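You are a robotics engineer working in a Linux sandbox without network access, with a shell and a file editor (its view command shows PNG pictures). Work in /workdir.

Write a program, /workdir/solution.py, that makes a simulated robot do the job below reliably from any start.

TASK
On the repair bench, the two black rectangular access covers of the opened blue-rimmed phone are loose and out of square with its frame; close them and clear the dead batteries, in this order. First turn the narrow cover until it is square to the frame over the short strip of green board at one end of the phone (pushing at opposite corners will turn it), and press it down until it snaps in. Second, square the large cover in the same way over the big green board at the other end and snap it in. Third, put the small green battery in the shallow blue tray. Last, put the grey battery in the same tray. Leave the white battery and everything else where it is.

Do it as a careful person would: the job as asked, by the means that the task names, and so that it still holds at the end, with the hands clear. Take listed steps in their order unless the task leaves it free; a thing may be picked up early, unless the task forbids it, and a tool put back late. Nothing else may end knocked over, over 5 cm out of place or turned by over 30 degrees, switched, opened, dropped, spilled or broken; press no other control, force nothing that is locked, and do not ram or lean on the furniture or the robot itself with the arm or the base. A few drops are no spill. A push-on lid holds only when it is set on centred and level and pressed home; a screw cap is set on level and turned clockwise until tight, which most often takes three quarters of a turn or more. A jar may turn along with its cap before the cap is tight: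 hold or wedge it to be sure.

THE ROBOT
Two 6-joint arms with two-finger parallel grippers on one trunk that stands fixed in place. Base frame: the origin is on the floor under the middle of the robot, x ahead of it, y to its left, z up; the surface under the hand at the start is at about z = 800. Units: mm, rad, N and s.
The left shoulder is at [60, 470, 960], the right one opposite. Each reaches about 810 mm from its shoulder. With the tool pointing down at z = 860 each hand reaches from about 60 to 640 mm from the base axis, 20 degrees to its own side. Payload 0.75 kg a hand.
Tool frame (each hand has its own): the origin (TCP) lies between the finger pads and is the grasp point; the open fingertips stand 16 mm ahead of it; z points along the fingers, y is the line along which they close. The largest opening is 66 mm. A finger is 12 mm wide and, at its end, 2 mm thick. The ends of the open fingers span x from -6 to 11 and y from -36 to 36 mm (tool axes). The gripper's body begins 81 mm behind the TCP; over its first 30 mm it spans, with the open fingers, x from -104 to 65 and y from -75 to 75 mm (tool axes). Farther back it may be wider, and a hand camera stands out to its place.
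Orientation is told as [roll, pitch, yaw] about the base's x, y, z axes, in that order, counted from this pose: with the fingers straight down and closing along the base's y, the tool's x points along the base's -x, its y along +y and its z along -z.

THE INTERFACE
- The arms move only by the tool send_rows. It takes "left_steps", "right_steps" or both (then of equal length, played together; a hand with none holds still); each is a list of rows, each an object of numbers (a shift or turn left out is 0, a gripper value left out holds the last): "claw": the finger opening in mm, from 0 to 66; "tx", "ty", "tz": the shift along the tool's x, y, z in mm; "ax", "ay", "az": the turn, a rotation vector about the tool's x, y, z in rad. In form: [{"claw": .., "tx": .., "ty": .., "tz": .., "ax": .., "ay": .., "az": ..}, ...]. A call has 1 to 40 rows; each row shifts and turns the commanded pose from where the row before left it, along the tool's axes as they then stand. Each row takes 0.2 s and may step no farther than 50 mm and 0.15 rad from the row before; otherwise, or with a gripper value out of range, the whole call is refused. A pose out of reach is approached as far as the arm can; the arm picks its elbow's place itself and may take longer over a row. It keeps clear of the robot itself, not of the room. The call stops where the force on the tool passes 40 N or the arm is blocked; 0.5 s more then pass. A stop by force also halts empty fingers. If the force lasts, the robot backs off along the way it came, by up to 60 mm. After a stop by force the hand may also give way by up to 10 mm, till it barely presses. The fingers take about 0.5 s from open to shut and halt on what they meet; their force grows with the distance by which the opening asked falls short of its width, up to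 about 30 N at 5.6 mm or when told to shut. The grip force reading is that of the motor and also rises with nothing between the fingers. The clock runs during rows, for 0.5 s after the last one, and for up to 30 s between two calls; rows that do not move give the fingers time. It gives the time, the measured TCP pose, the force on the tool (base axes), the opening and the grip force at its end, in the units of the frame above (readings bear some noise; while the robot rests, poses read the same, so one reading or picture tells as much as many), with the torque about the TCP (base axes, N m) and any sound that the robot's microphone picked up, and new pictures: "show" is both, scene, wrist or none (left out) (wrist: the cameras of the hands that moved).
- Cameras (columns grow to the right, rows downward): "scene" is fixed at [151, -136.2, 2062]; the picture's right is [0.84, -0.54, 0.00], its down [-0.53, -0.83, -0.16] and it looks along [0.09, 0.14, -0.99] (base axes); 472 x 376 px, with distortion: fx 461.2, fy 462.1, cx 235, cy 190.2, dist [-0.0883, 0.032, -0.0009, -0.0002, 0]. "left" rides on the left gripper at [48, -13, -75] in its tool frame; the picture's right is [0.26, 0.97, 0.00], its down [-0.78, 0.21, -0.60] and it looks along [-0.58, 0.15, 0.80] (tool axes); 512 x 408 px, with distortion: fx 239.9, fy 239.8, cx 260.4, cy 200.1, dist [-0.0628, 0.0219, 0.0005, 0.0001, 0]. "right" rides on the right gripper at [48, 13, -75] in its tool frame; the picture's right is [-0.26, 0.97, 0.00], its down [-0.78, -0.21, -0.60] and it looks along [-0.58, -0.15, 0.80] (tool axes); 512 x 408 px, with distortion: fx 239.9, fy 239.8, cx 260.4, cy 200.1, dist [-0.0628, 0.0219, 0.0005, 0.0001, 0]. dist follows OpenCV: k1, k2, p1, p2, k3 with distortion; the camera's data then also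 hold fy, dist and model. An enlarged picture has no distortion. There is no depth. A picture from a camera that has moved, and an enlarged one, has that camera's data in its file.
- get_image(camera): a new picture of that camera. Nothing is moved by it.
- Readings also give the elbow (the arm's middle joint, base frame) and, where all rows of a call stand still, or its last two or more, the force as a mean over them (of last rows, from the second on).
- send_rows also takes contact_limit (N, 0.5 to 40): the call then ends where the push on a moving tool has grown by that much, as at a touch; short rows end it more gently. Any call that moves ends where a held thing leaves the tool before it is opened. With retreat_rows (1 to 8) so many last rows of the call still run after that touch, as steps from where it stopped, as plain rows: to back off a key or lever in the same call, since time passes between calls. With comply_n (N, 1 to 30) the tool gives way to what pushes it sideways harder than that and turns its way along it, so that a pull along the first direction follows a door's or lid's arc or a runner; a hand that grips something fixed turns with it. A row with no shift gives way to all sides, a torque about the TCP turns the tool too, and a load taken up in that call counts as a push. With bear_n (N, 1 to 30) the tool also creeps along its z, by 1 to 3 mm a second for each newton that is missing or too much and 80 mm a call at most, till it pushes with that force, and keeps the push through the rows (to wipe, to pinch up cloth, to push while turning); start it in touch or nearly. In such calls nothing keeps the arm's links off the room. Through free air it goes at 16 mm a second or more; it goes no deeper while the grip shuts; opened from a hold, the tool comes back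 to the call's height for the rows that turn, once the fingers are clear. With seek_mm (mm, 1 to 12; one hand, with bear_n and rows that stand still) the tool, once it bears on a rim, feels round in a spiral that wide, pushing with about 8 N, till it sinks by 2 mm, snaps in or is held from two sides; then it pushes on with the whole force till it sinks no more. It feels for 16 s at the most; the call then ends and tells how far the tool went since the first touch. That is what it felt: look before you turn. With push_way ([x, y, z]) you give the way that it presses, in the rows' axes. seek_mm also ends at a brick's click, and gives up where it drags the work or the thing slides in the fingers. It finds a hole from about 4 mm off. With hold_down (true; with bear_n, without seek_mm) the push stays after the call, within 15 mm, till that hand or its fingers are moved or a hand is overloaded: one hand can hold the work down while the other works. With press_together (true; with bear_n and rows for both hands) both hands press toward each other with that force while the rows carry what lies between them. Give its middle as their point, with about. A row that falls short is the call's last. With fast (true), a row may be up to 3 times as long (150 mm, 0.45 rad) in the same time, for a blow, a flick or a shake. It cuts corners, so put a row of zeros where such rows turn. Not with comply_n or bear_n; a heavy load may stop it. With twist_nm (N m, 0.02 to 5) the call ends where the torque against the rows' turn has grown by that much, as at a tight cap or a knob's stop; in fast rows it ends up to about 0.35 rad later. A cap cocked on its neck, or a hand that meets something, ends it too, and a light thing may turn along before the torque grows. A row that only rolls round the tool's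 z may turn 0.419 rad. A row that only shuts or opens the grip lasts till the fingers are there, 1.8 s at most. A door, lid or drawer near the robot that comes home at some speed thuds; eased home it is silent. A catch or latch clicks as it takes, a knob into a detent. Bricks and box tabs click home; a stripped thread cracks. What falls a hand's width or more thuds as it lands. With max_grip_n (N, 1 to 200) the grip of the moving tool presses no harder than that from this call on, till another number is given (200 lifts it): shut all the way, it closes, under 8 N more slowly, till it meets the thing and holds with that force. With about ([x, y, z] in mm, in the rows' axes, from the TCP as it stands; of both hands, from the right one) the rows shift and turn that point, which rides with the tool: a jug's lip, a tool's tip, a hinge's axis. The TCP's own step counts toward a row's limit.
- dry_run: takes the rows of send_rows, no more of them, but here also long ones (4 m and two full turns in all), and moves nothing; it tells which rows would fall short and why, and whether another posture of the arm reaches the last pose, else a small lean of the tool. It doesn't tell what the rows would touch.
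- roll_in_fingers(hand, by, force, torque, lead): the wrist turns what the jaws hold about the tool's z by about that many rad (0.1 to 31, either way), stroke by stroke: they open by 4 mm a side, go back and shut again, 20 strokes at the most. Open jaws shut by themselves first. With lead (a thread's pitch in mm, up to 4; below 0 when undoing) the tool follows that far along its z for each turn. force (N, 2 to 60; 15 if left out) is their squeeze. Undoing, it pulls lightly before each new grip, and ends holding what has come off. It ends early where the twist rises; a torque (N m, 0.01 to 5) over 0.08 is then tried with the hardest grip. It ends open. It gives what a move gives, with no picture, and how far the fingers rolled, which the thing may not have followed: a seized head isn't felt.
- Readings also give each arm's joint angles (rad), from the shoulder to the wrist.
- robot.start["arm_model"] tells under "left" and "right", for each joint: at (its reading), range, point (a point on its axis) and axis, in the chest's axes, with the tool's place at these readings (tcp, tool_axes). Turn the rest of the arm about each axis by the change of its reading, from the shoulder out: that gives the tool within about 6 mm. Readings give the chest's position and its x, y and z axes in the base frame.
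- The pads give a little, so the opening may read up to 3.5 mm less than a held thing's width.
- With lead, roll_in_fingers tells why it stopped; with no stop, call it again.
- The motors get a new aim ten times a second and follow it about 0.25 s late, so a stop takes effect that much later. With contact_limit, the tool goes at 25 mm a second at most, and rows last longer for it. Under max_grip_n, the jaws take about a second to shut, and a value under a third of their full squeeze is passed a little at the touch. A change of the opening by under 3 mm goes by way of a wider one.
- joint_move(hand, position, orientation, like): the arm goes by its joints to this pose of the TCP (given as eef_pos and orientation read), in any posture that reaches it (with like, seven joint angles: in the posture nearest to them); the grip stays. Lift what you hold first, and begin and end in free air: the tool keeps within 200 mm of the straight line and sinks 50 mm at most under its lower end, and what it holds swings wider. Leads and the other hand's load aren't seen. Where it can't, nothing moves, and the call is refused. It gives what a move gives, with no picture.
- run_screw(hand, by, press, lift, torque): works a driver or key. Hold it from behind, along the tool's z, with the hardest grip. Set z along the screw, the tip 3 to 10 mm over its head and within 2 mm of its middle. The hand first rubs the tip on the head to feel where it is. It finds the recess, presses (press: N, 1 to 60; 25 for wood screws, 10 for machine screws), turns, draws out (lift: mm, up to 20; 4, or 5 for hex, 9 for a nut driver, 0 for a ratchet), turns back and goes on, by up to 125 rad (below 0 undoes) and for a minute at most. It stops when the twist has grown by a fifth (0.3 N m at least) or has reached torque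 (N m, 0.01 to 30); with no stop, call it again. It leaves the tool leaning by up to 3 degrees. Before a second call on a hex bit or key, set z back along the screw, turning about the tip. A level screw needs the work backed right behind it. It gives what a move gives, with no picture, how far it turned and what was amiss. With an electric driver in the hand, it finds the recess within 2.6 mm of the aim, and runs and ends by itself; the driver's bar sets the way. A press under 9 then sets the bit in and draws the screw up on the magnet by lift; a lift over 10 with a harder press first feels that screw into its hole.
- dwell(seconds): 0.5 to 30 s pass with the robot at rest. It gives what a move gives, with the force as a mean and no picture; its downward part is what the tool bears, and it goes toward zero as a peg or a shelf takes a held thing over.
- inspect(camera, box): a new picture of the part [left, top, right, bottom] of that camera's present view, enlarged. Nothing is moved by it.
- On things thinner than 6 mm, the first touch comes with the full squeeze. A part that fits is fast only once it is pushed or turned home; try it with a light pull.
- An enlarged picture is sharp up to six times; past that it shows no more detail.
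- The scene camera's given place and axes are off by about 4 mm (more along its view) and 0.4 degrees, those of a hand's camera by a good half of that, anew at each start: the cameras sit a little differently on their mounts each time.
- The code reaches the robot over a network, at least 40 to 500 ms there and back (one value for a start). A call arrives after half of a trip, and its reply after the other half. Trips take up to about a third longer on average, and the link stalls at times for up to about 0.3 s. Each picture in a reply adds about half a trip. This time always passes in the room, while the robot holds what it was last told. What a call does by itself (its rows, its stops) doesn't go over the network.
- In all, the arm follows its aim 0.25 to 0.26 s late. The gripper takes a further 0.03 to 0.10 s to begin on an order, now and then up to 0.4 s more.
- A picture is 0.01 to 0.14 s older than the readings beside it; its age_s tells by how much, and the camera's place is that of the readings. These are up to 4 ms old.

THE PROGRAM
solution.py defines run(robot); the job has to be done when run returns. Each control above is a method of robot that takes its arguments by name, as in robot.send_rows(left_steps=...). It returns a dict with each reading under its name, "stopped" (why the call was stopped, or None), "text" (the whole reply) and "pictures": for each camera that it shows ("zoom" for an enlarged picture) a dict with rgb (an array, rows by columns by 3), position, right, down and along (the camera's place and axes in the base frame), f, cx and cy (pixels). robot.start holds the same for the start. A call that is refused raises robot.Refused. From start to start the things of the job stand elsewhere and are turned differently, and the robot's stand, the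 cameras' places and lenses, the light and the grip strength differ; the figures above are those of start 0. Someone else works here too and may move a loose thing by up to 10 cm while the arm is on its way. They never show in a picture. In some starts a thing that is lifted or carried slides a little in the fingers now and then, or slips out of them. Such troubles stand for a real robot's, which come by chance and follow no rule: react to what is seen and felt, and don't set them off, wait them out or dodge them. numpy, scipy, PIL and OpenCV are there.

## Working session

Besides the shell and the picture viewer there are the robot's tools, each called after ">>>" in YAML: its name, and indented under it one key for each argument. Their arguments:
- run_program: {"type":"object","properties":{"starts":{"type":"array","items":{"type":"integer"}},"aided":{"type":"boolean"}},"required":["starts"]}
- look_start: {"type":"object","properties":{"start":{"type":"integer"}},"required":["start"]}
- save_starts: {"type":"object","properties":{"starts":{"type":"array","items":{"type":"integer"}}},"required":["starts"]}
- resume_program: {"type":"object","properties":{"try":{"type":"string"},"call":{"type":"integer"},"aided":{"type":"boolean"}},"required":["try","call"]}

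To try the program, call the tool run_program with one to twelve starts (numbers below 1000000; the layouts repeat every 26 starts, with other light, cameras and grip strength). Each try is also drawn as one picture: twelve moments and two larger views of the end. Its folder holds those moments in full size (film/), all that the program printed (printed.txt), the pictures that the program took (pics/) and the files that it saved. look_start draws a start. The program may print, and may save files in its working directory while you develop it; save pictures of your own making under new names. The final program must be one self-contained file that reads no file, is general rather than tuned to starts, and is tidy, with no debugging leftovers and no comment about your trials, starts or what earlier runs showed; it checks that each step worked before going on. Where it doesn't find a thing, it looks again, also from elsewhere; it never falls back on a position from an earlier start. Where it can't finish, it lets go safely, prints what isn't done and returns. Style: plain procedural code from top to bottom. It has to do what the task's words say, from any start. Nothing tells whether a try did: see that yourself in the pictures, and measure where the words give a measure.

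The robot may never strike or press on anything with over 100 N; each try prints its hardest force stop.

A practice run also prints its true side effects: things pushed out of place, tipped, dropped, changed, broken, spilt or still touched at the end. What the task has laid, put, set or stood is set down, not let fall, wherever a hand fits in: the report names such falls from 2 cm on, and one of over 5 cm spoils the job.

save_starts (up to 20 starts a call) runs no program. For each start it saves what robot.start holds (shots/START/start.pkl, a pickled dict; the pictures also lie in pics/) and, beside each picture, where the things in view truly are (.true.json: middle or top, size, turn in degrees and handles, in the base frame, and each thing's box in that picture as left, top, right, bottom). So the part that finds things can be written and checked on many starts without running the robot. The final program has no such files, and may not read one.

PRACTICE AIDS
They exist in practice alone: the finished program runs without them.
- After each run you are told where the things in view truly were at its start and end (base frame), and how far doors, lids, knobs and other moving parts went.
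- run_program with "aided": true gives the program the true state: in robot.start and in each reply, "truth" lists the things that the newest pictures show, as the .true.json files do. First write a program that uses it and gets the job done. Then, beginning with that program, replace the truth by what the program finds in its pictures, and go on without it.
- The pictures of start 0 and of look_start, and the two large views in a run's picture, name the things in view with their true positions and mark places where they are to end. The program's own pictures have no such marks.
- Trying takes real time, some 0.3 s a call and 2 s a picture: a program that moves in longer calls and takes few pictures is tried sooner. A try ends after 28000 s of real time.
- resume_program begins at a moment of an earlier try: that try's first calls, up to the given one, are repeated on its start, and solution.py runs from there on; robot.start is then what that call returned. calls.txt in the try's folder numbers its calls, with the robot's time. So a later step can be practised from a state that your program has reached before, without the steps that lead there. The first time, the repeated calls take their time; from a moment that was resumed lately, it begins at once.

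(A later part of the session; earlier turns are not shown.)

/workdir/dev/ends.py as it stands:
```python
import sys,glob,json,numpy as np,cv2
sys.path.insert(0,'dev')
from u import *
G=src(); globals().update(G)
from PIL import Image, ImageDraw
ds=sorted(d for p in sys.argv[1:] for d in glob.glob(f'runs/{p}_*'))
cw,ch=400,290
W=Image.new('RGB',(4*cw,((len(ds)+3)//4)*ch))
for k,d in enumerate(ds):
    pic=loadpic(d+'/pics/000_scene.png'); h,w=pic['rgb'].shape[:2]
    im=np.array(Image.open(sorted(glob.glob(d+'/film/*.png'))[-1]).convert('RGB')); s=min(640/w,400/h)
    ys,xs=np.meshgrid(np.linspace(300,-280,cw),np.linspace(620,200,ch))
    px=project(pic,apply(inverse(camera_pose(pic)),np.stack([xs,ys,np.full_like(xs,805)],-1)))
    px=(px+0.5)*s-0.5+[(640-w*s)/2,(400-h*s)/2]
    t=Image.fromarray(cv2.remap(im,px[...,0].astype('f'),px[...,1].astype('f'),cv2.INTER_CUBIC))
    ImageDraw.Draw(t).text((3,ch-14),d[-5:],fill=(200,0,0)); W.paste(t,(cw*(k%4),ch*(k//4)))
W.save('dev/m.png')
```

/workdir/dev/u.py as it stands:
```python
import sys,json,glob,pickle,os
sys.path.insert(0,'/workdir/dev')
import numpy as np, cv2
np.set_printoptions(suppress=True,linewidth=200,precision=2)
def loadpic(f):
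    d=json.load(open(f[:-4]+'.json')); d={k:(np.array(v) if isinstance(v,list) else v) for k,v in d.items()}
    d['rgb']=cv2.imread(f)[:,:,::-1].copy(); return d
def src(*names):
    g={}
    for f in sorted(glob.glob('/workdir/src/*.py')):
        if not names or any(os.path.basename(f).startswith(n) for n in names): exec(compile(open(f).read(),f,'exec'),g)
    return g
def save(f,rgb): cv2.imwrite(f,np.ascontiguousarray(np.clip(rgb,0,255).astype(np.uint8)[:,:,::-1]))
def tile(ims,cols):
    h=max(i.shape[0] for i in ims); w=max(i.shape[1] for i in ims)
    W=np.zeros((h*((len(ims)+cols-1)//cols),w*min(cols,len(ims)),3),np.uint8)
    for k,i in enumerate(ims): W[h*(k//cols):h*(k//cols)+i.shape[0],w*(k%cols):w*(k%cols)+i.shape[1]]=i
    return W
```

>>> run_program:
  starts: [90059,90060,90061,90062,90063,90064,90065]

```text
start 90059: the program ran to its end; ended at 354 s after 186 calls; force stops 0; side effects: none; picture: runs/069_start90059/film.png
truly, at the start (base frame, mm): blue opened phone middle [339.0, -104.0, 804.0], turned -127.0 degrees; old green battery middle [353.0, 17.0, 802.0], turned -4.0 degrees; shallow blue tray middle [470.0, 60.0, 806.0], turned -90.0 degrees; worn grey battery middle [283.0, 214.0, 802.0], turned -13.0 degrees; board cover middle [373.0, -149.0, 809.0], turned -61.0 degrees; speaker cover middle [299.0, -75.0, 806.0], turned -161.0 degrees; board brush middle [620.0, 305.0, 807.0], turned -90.0 degrees; long tweezers middle [639.0, -153.0, 807.0], turned -88.0 degrees; new white battery middle [600.0, -270.0, 806.0], turned -90.0 degrees; brass precision screwdriver middle [635.0, -129.0, 809.0], turned -94.0 degrees; full glue tube middle [648.0, -205.0, 812.0], turned -90.0 degrees; work board middle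 [665.0, -100.0, 802.0], turned -90.0 degrees; red probe lead middle [498.0, 559.0, 802.0]; blue back cover middle [645.0, 50.0, 805.0], turned -93.0 degrees; black probe lead middle [526.0, 560.0, 802.0]; iron cord middle [707.0, 203.0, 807.0]
truly, at the end (base frame, mm): blue opened phone middle [338.0, -104.0, 804.0], turned -126.0 degrees; old green battery middle [433.0, 58.0, 806.0], turned 0.0 degrees; shallow blue tray middle [471.0, 57.0, 806.0], turned -89.0 degrees; worn grey battery middle [491.0, 56.0, 806.0], turned 1.0 degrees; red probe lead middle [498.0, 559.0, 802.0]; black probe lead middle [526.0, 560.0, 802.0]; board cover middle [376.0, -132.0, 805.0], turned -126.0 degrees; new white battery middle [600.0, -270.0, 806.0], turned -90.0 degrees; tool drawer middle [437.0, 461.0, 669.0], slid to 0.0 (shut 0.0, open 340.0); silver phone middle [640.0, -455.0, 804.0], turned -87.0 degrees; board brush middle [620.0, 305.0, 807.0], turned -90.0 degrees; replacement display middle [640.0, -365.0, 801.0], turned -90.0 degrees; blue cleaning cloth middle [644.0, -568.0, 801.0]; speaker cover middle [284.0, -66.0, 805.0], turned -125.0 degrees; full glue tube middle [648.0, -205.0, 812.0], turned -90.0 degrees; multimeter dial middle [702.0, 600.0, 835.0], turned to 0.0 degrees (shut 0.0, open 60.0)
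truly, parts that move: tool drawer slides from 0 (shut) to 340 (open) mm: 0 at the start, 0 to 0 on the way, 0 at the end; multimeter dial turns from 0 (shut) to 60 (open) degrees: 0 at the start, 0 to 0 on the way, 0 at the end; display drawer slides from 0 (shut) to 340 (open) mm: 0 at the start, 0 to 0 on the way, 0 at the end
Setback: the right hand stopped in row 13 (right hand): the held thing left the tool.
Setback: the left hand stopped in row 7 (left hand): the held thing left the tool.
Setback: the left hand stopped in row 8 (left hand): the held thing left the tool.
All done.

start 90060: the program ran to its end; ended at 224 s after 117 calls; force stops 0; side effects: none; picture: runs/069_start90060/film.png
truly, at the start (base frame, mm): blue opened phone middle [429.0, -106.0, 804.0], turned -61.0 degrees; old green battery middle [402.0, 136.0, 802.0], turned -102.0 degrees; shallow blue tray middle [511.0, 96.0, 806.0], turned -177.0 degrees; worn grey battery middle [418.0, 228.0, 802.0], turned 7.0 degrees; speaker cover middle [386.0, -130.0, 806.0], turned -96.0 degrees; board cover middle [484.0, -94.0, 809.0], turned 5.0 degrees; long tweezers middle [689.0, -153.0, 807.0], turned -88.0 degrees; brass precision screwdriver middle [685.0, -129.0, 809.0], turned -94.0 degrees; new white battery middle [650.0, -270.0, 806.0], turned -90.0 degrees; blue back cover middle [695.0, 50.0, 805.0], turned -93.0 degrees; work board middle [715.0, -100.0, 802.0], turned -90.0 degrees; full glue tube middle [698.0, -205.0, 812.0], turned -90.0 degrees
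truly, at the end (base frame, mm): blue opened phone middle [426.0, -107.0, 804.0], turned -61.0 degrees; old green battery middle [510.0, 133.0, 806.0], turned -87.0 degrees; shallow blue tray middle [513.0, 96.0, 806.0], turned -177.0 degrees; worn grey battery middle [514.0, 74.0, 806.0], turned -86.0 degrees; red probe lead middle [548.0, 559.0, 802.0]; black probe lead middle [576.0, 560.0, 802.0]; speaker cover middle [369.0, -139.0, 805.0], turned -61.0 degrees; new white battery middle [650.0, -270.0, 806.0], turned -90.0 degrees; silver phone middle [690.0, -455.0, 804.0], turned -87.0 degrees; board brush middle [670.0, 305.0, 807.0], turned -90.0 degrees; replacement display middle [690.0, -365.0, 801.0], turned -90.0 degrees; board cover middle [468.0, -85.0, 805.0], turned -61.0 degrees; blue cleaning cloth middle [694.0, -568.0, 801.0]
truly, parts that move: tool drawer slides from 0 (shut) to 340 (open) mm: 0 at the start, 0 to 0 on the way, 0 at the end
All done.

start 90061: the program ran to its end; ended at 401 s after 172 calls; force stops 0; side effects: none; picture: runs/069_start90061/film.png
truly, at the start (base frame, mm): blue opened phone middle [474.0, -135.0, 804.0], turned -77.0 degrees; old green battery middle [381.0, -8.0, 802.0], turned 20.0 degrees; shallow blue tray middle [519.0, 39.0, 806.0], turned 4.0 degrees; worn grey battery middle [492.0, 205.0, 802.0], turned 91.0 degrees; speaker cover middle [426.0, -146.0, 806.0], turned -112.0 degrees; board cover middle [530.0, -139.0, 809.0], turned -12.0 degrees; long tweezers middle [689.0, -153.0, 807.0], turned -88.0 degrees; new white battery middle [650.0, -270.0, 806.0], turned -90.0 degrees; brass precision screwdriver middle [685.0, -129.0, 809.0], turned -94.0 degrees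; full glue tube middle [698.0, -205.0, 812.0], turned -90.0 degrees; work board middle [715.0, -100.0, 802.0], turned -90.0 degrees
truly, at the end (base frame, mm): blue opened phone middle [466.0, -140.0, 804.0], turned -77.0 degrees; old green battery middle [516.0, 75.0, 806.0], turned -86.0 degrees; shallow blue tray middle [519.0, 39.0, 806.0], turned 4.0 degrees; worn grey battery middle [521.0, 16.0, 806.0], turned 94.0 degrees; red probe lead middle [548.0, 559.0, 802.0]; speaker cover middle [401.0, -154.0, 805.0], turned -78.0 degrees; board cover middle [512.0, -130.0, 805.0], turned -77.0 degrees; new white battery middle [650.0, -270.0, 806.0], turned -90.0 degrees; silver phone middle [690.0, -455.0, 804.0], turned -87.0 degrees; replacement display middle [690.0, -365.0, 801.0], turned -90.0 degrees; blue cleaning cloth middle [694.0, -568.0, 801.0]
truly, parts that move: tool drawer slides from 0 (shut) to 340 (open) mm: 0 at the start, 0 to 0 on the way, 0 at the end
All done.

start 90062: the program ran to its end; ended at 229 s after 117 calls; force stops 0; side effects: none; picture: runs/069_start90062/film.png
truly, at the start (base frame, mm): blue opened phone middle [364.0, -90.0, 804.0], turned 149.0 degrees; old green battery middle [245.0, 93.0, 802.0], turned -75.0 degrees; shallow blue tray middle [408.0, 92.0, 806.0], turned -104.0 degrees; worn grey battery middle [289.0, 310.0, 802.0], turned -74.0 degrees; speaker cover middle [388.0, -48.0, 806.0], turned 115.0 degrees; board cover middle [322.0, -128.0, 809.0], turned -145.0 degrees; long tweezers middle [589.0, -103.0, 807.0], turned -88.0 degrees; board brush middle [570.0, 355.0, 807.0], turned -90.0 degrees; brass precision screwdriver middle [585.0, -79.0, 809.0], turned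 -94.0 degrees; blue back cover middle [595.0, 100.0, 805.0], turned -93.0 degrees; work board middle [615.0, -50.0, 802.0], turned -90.0 degrees; full glue tube middle [598.0, -155.0, 812.0], turned -90.0 degrees; red probe lead middle [448.0, 609.0, 802.0]; new white battery middle [550.0, -220.0, 806.0], turned -90.0 degrees; black probe lead middle [476.0, 610.0, 802.0]; iron cord middle [657.0, 253.0, 807.0]
truly, at the end (base frame, mm): blue opened phone middle [362.0, -91.0, 804.0], turned 150.0 degrees; old green battery middle [444.0, 83.0, 806.0], turned -14.0 degrees; shallow blue tray middle [408.0, 92.0, 806.0], turned -104.0 degrees; worn grey battery middle [383.0, 99.0, 806.0], turned -104.0 degrees; red probe lead middle [448.0, 609.0, 802.0]; board brush middle [570.0, 355.0, 807.0], turned -90.0 degrees; silver phone middle [590.0, -405.0, 804.0], turned -87.0 degrees; replacement display middle [590.0, -315.0, 801.0], turned -90.0 degrees; blue cleaning cloth middle [594.0, -518.0, 801.0]; new white battery middle [550.0, -220.0, 806.0], turned -90.0 degrees; board cover middle [338.0, -132.0, 805.0], turned 150.0 degrees; tool drawer middle [387.0, 511.0, 669.0], slid to 0.0 (shut 0.0, open 340.0); iron cord middle [657.0, 253.0, 807.0]; red probe middle [691.0, 545.0, 805.0], turned 90.0 degrees; full glue tube middle [598.0, -155.0, 812.0], turned -90.0 degrees; black probe middle [691.0, 575.0, 805.0], turned 90.0 degrees
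truly, parts that move: tool drawer slides from 0 (shut) to 340 (open) mm: 0 at the start, 0 to 0 on the way, 0 at the end
Setback: the left hand stopped in row 4 (left hand): the held thing left the tool.
All done.

start 90063: the program ran to its end; ended at 281 s after 146 calls; force stops 0; side effects: none; picture: runs/069_start90063/film.png
truly, at the start (base frame, mm): blue opened phone middle [436.0, -137.0, 804.0], turned -117.0 degrees; old green battery middle [330.0, 38.0, 802.0], turned -165.0 degrees; shallow blue tray middle [547.0, 195.0, 806.0], turned -3.0 degrees; worn grey battery middle [386.0, 223.0, 802.0], turned 47.0 degrees; speaker cover middle [392.0, -115.0, 806.0], turned -151.0 degrees; board cover middle [477.0, -176.0, 809.0], turned -51.0 degrees; board brush middle [670.0, 305.0, 807.0], turned -90.0 degrees; blue back cover middle [695.0, 50.0, 805.0], turned -93.0 degrees; iron cord middle [757.0, 203.0, 807.0]; red probe lead middle [548.0, 559.0, 802.0]; tool drawer middle [487.0, 461.0, 669.0], slid to 0.0 (shut 0.0, open 340.0); black probe lead middle [576.0, 560.0, 802.0]
truly, at the end (base frame, mm): blue opened phone middle [437.0, -135.0, 804.0], turned -117.0 degrees; old green battery middle [549.0, 234.0, 806.0], turned -93.0 degrees; shallow blue tray middle [547.0, 195.0, 806.0], turned -3.0 degrees; worn grey battery middle [545.0, 171.0, 806.0], turned -3.0 degrees; red probe lead middle [548.0, 559.0, 802.0]; black probe lead middle [576.0, 560.0, 802.0]; board cover middle [479.0, -157.0, 805.0], turned -117.0 degrees; speaker cover middle [378.0, -106.0, 805.0], turned -117.0 degrees; new white battery middle [650.0, -270.0, 806.0], turned -90.0 degrees; board brush middle [670.0, 305.0,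 807.0], turned -90.0 degrees; silver phone middle [690.0, -455.0, 804.0], turned -87.0 degrees; replacement display middle [690.0, -365.0, 801.0], turned -90.0 degrees
truly, parts that move: tool drawer slides from 0 (shut) to 340 (open) mm: 0 at the start, 0 to 0 on the way, 0 at the end; soldering station key slides from 0 (shut) to 2 (open) mm: -0 at the start, -0 to -0 on the way, -0 at the end; multimeter dial turns from 0 (shut) to 60 (open) degrees: 0 at the start, 0 to 0 on the way, 0 at the end
Setback: the green battery is not in the fingers.
All done.

start 90064: the program ran to its end; ended at 214 s after 124 calls; force stops 0; side effects: none; picture: runs/069_start90064/film.png
truly, at the start (base frame, mm): blue opened phone middle [371.0, -143.0, 804.0], turned -90.0 degrees; old green battery middle [284.0, -15.0, 802.0], turned -110.0 degrees; shallow blue tray middle [463.0, 74.0, 806.0], turned -174.0 degrees; worn grey battery middle [320.0, 174.0, 802.0], turned -10.0 degrees; speaker cover middle [322.0, -144.0, 806.0], turned -124.0 degrees; board cover middle [425.0, -159.0, 809.0], turned -24.0 degrees; board brush middle [620.0, 255.0, 807.0], turned -90.0 degrees; blue back cover middle [645.0, 0.0, 805.0], turned -93.0 degrees; iron cord middle [707.0, 153.0, 807.0]
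truly, at the end (base frame, mm): blue opened phone middle [366.0, -144.0, 804.0], turned -89.0 degrees; old green battery middle [460.0, 111.0, 806.0], turned -84.0 degrees; shallow blue tray middle [463.0, 74.0, 806.0], turned -174.0 degrees; worn grey battery middle [464.0, 52.0, 806.0], turned 5.0 degrees; red probe lead middle [498.0, 509.0, 802.0]; black probe lead middle [526.0, 510.0, 802.0]; new white battery middle [600.0, -320.0, 806.0], turned -90.0 degrees; speaker cover middle [300.0, -145.0, 805.0], turned -89.0 degrees; board cover middle [413.0, -144.0, 805.0], turned -89.0 degrees; tool drawer middle [437.0, 411.0, 669.0], slid to 0.0 (shut 0.0, open 340.0); replacement display middle [640.0, -415.0, 801.0], turned -90.0 degrees; silver phone middle [640.0, -505.0, 804.0], turned -87.0 degrees; board brush middle [620.0, 255.0, 807.0], turned -90.0 degrees; full glue tube middle [648.0, -255.0, 812.0], turned -90.0 degrees; long tweezers middle [639.0, -203.0, 807.0], turned -88.0 degrees; blue cleaning cloth middle [644.0, -618.0, 801.0]
truly, parts that move: tool drawer slides from 0 (shut) to 340 (open) mm: 0 at the start, 0 to 0 on the way, 0 at the end; display drawer slides from 0 (shut) to 340 (open) mm: 0 at the start, 0 to 0 on the way, 0 at the end
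All done.

start 90065: the program ran to its end; ended at 270 s after 149 calls; force stops 0; side effects: none; picture: runs/069_start90065/film.png
truly, at the start (base frame, mm): blue opened phone middle [460.0, -101.0, 804.0], turned 18.0 degrees; old green battery middle [345.0, 51.0, 802.0], turned -1.0 degrees; shallow blue tray middle [513.0, 109.0, 806.0], turned -94.0 degrees; worn grey battery middle [356.0, 205.0, 802.0], turned -135.0 degrees; board cover middle [458.0, -44.0, 809.0], turned 84.0 degrees; speaker cover middle [476.0, -147.0, 806.0], turned -16.0 degrees; long tweezers middle [689.0, -153.0, 807.0], turned -88.0 degrees; board brush middle [670.0, 305.0, 807.0], turned -90.0 degrees; brass precision screwdriver middle [685.0, -129.0, 809.0], turned -94.0 degrees; new white battery middle [650.0, -270.0, 806.0], turned -90.0 degrees; blue back cover middle [695.0, 50.0, 805.0], turned -93.0 degrees; work board middle [715.0, -100.0, 802.0], turned -90.0 degrees; full glue tube middle [698.0, -205.0, 812.0], turned -90.0 degrees; red probe lead middle [548.0, 559.0, 802.0]; black probe lead middle [576.0, 560.0, 802.0]; tool drawer middle [487.0, 461.0, 669.0], slid to 0.0 (shut 0.0, open 340.0)
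truly, at the end (base frame, mm): blue opened phone middle [458.0, -103.0, 804.0], turned 18.0 degrees; old green battery middle [449.0, 202.0, 806.0], turned -4.0 degrees; shallow blue tray middle [487.0, 200.0, 806.0], turned -93.0 degrees; worn grey battery middle [510.0, 198.0, 806.0], turned -94.0 degrees; red probe lead middle [548.0, 559.0, 802.0]; black probe lead middle [576.0, 560.0, 802.0]; speaker cover middle [479.0, -166.0, 805.0], turned 18.0 degrees; new white battery middle [650.0, -270.0, 806.0], turned -90.0 degrees; silver phone middle [690.0, -455.0, 804.0], turned -87.0 degrees; board brush middle [670.0, 305.0, 807.0], turned -90.0 degrees; replacement display middle [690.0, -365.0, 801.0], turned -90.0 degrees; board cover middle [443.0, -58.0, 805.0], turned 18.0 degrees
truly, parts that move: tool drawer slides from 0 (shut) to 340 (open) mm: 0 at the start, 0 to 0 on the way, 0 at the end
Setback: the tray has moved.
Setback: the left hand stopped in row 12 (left hand): the held thing left the tool.
Setback: lost sight of the green battery.
All done.
```

```bash
cd /workdir && python3 dev/ends.py 068 069; head -5 runs/069_start90061/calls.txt | cut -c1-400; ls runs/069_start90061; for d in runs/06[789]_*; do echo -n "$d: "; grep -o -i "snap\|pop\|thud" $d/calls.txt | tr '\n' ' '; echo; done
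```

```text
1 3.1 s send_rows
2 6.2 s send_rows
3 6.7 s inspect
4 15.7 s send_rows
5 16.3 s get_image
calls.txt
film
film.png
pics
printed.txt
solution.py
runs/067_start90040: 
runs/067_start90041: 
runs/067_start90042: 
runs/067_start90043: 
runs/067_start90044: 
runs/067_start90045: 
runs/067_start90046: 
runs/067_start90047: 
runs/067_start90048: 
runs/067_start90049: 
runs/067_start90050: 
runs/067_start90051: 
runs/068_start90052: 
runs/068_start90053: 
runs/068_start90054: 
runs/068_start90055: 
runs/068_start90056: 
runs/068_start90057: 
runs/068_start90058: 
runs/069_start90059: 
runs/069_start90060: 
runs/069_start90061: 
runs/069_start90062: 
runs/069_start90063: 
runs/069_start90064: 
runs/069_start90065: 
```

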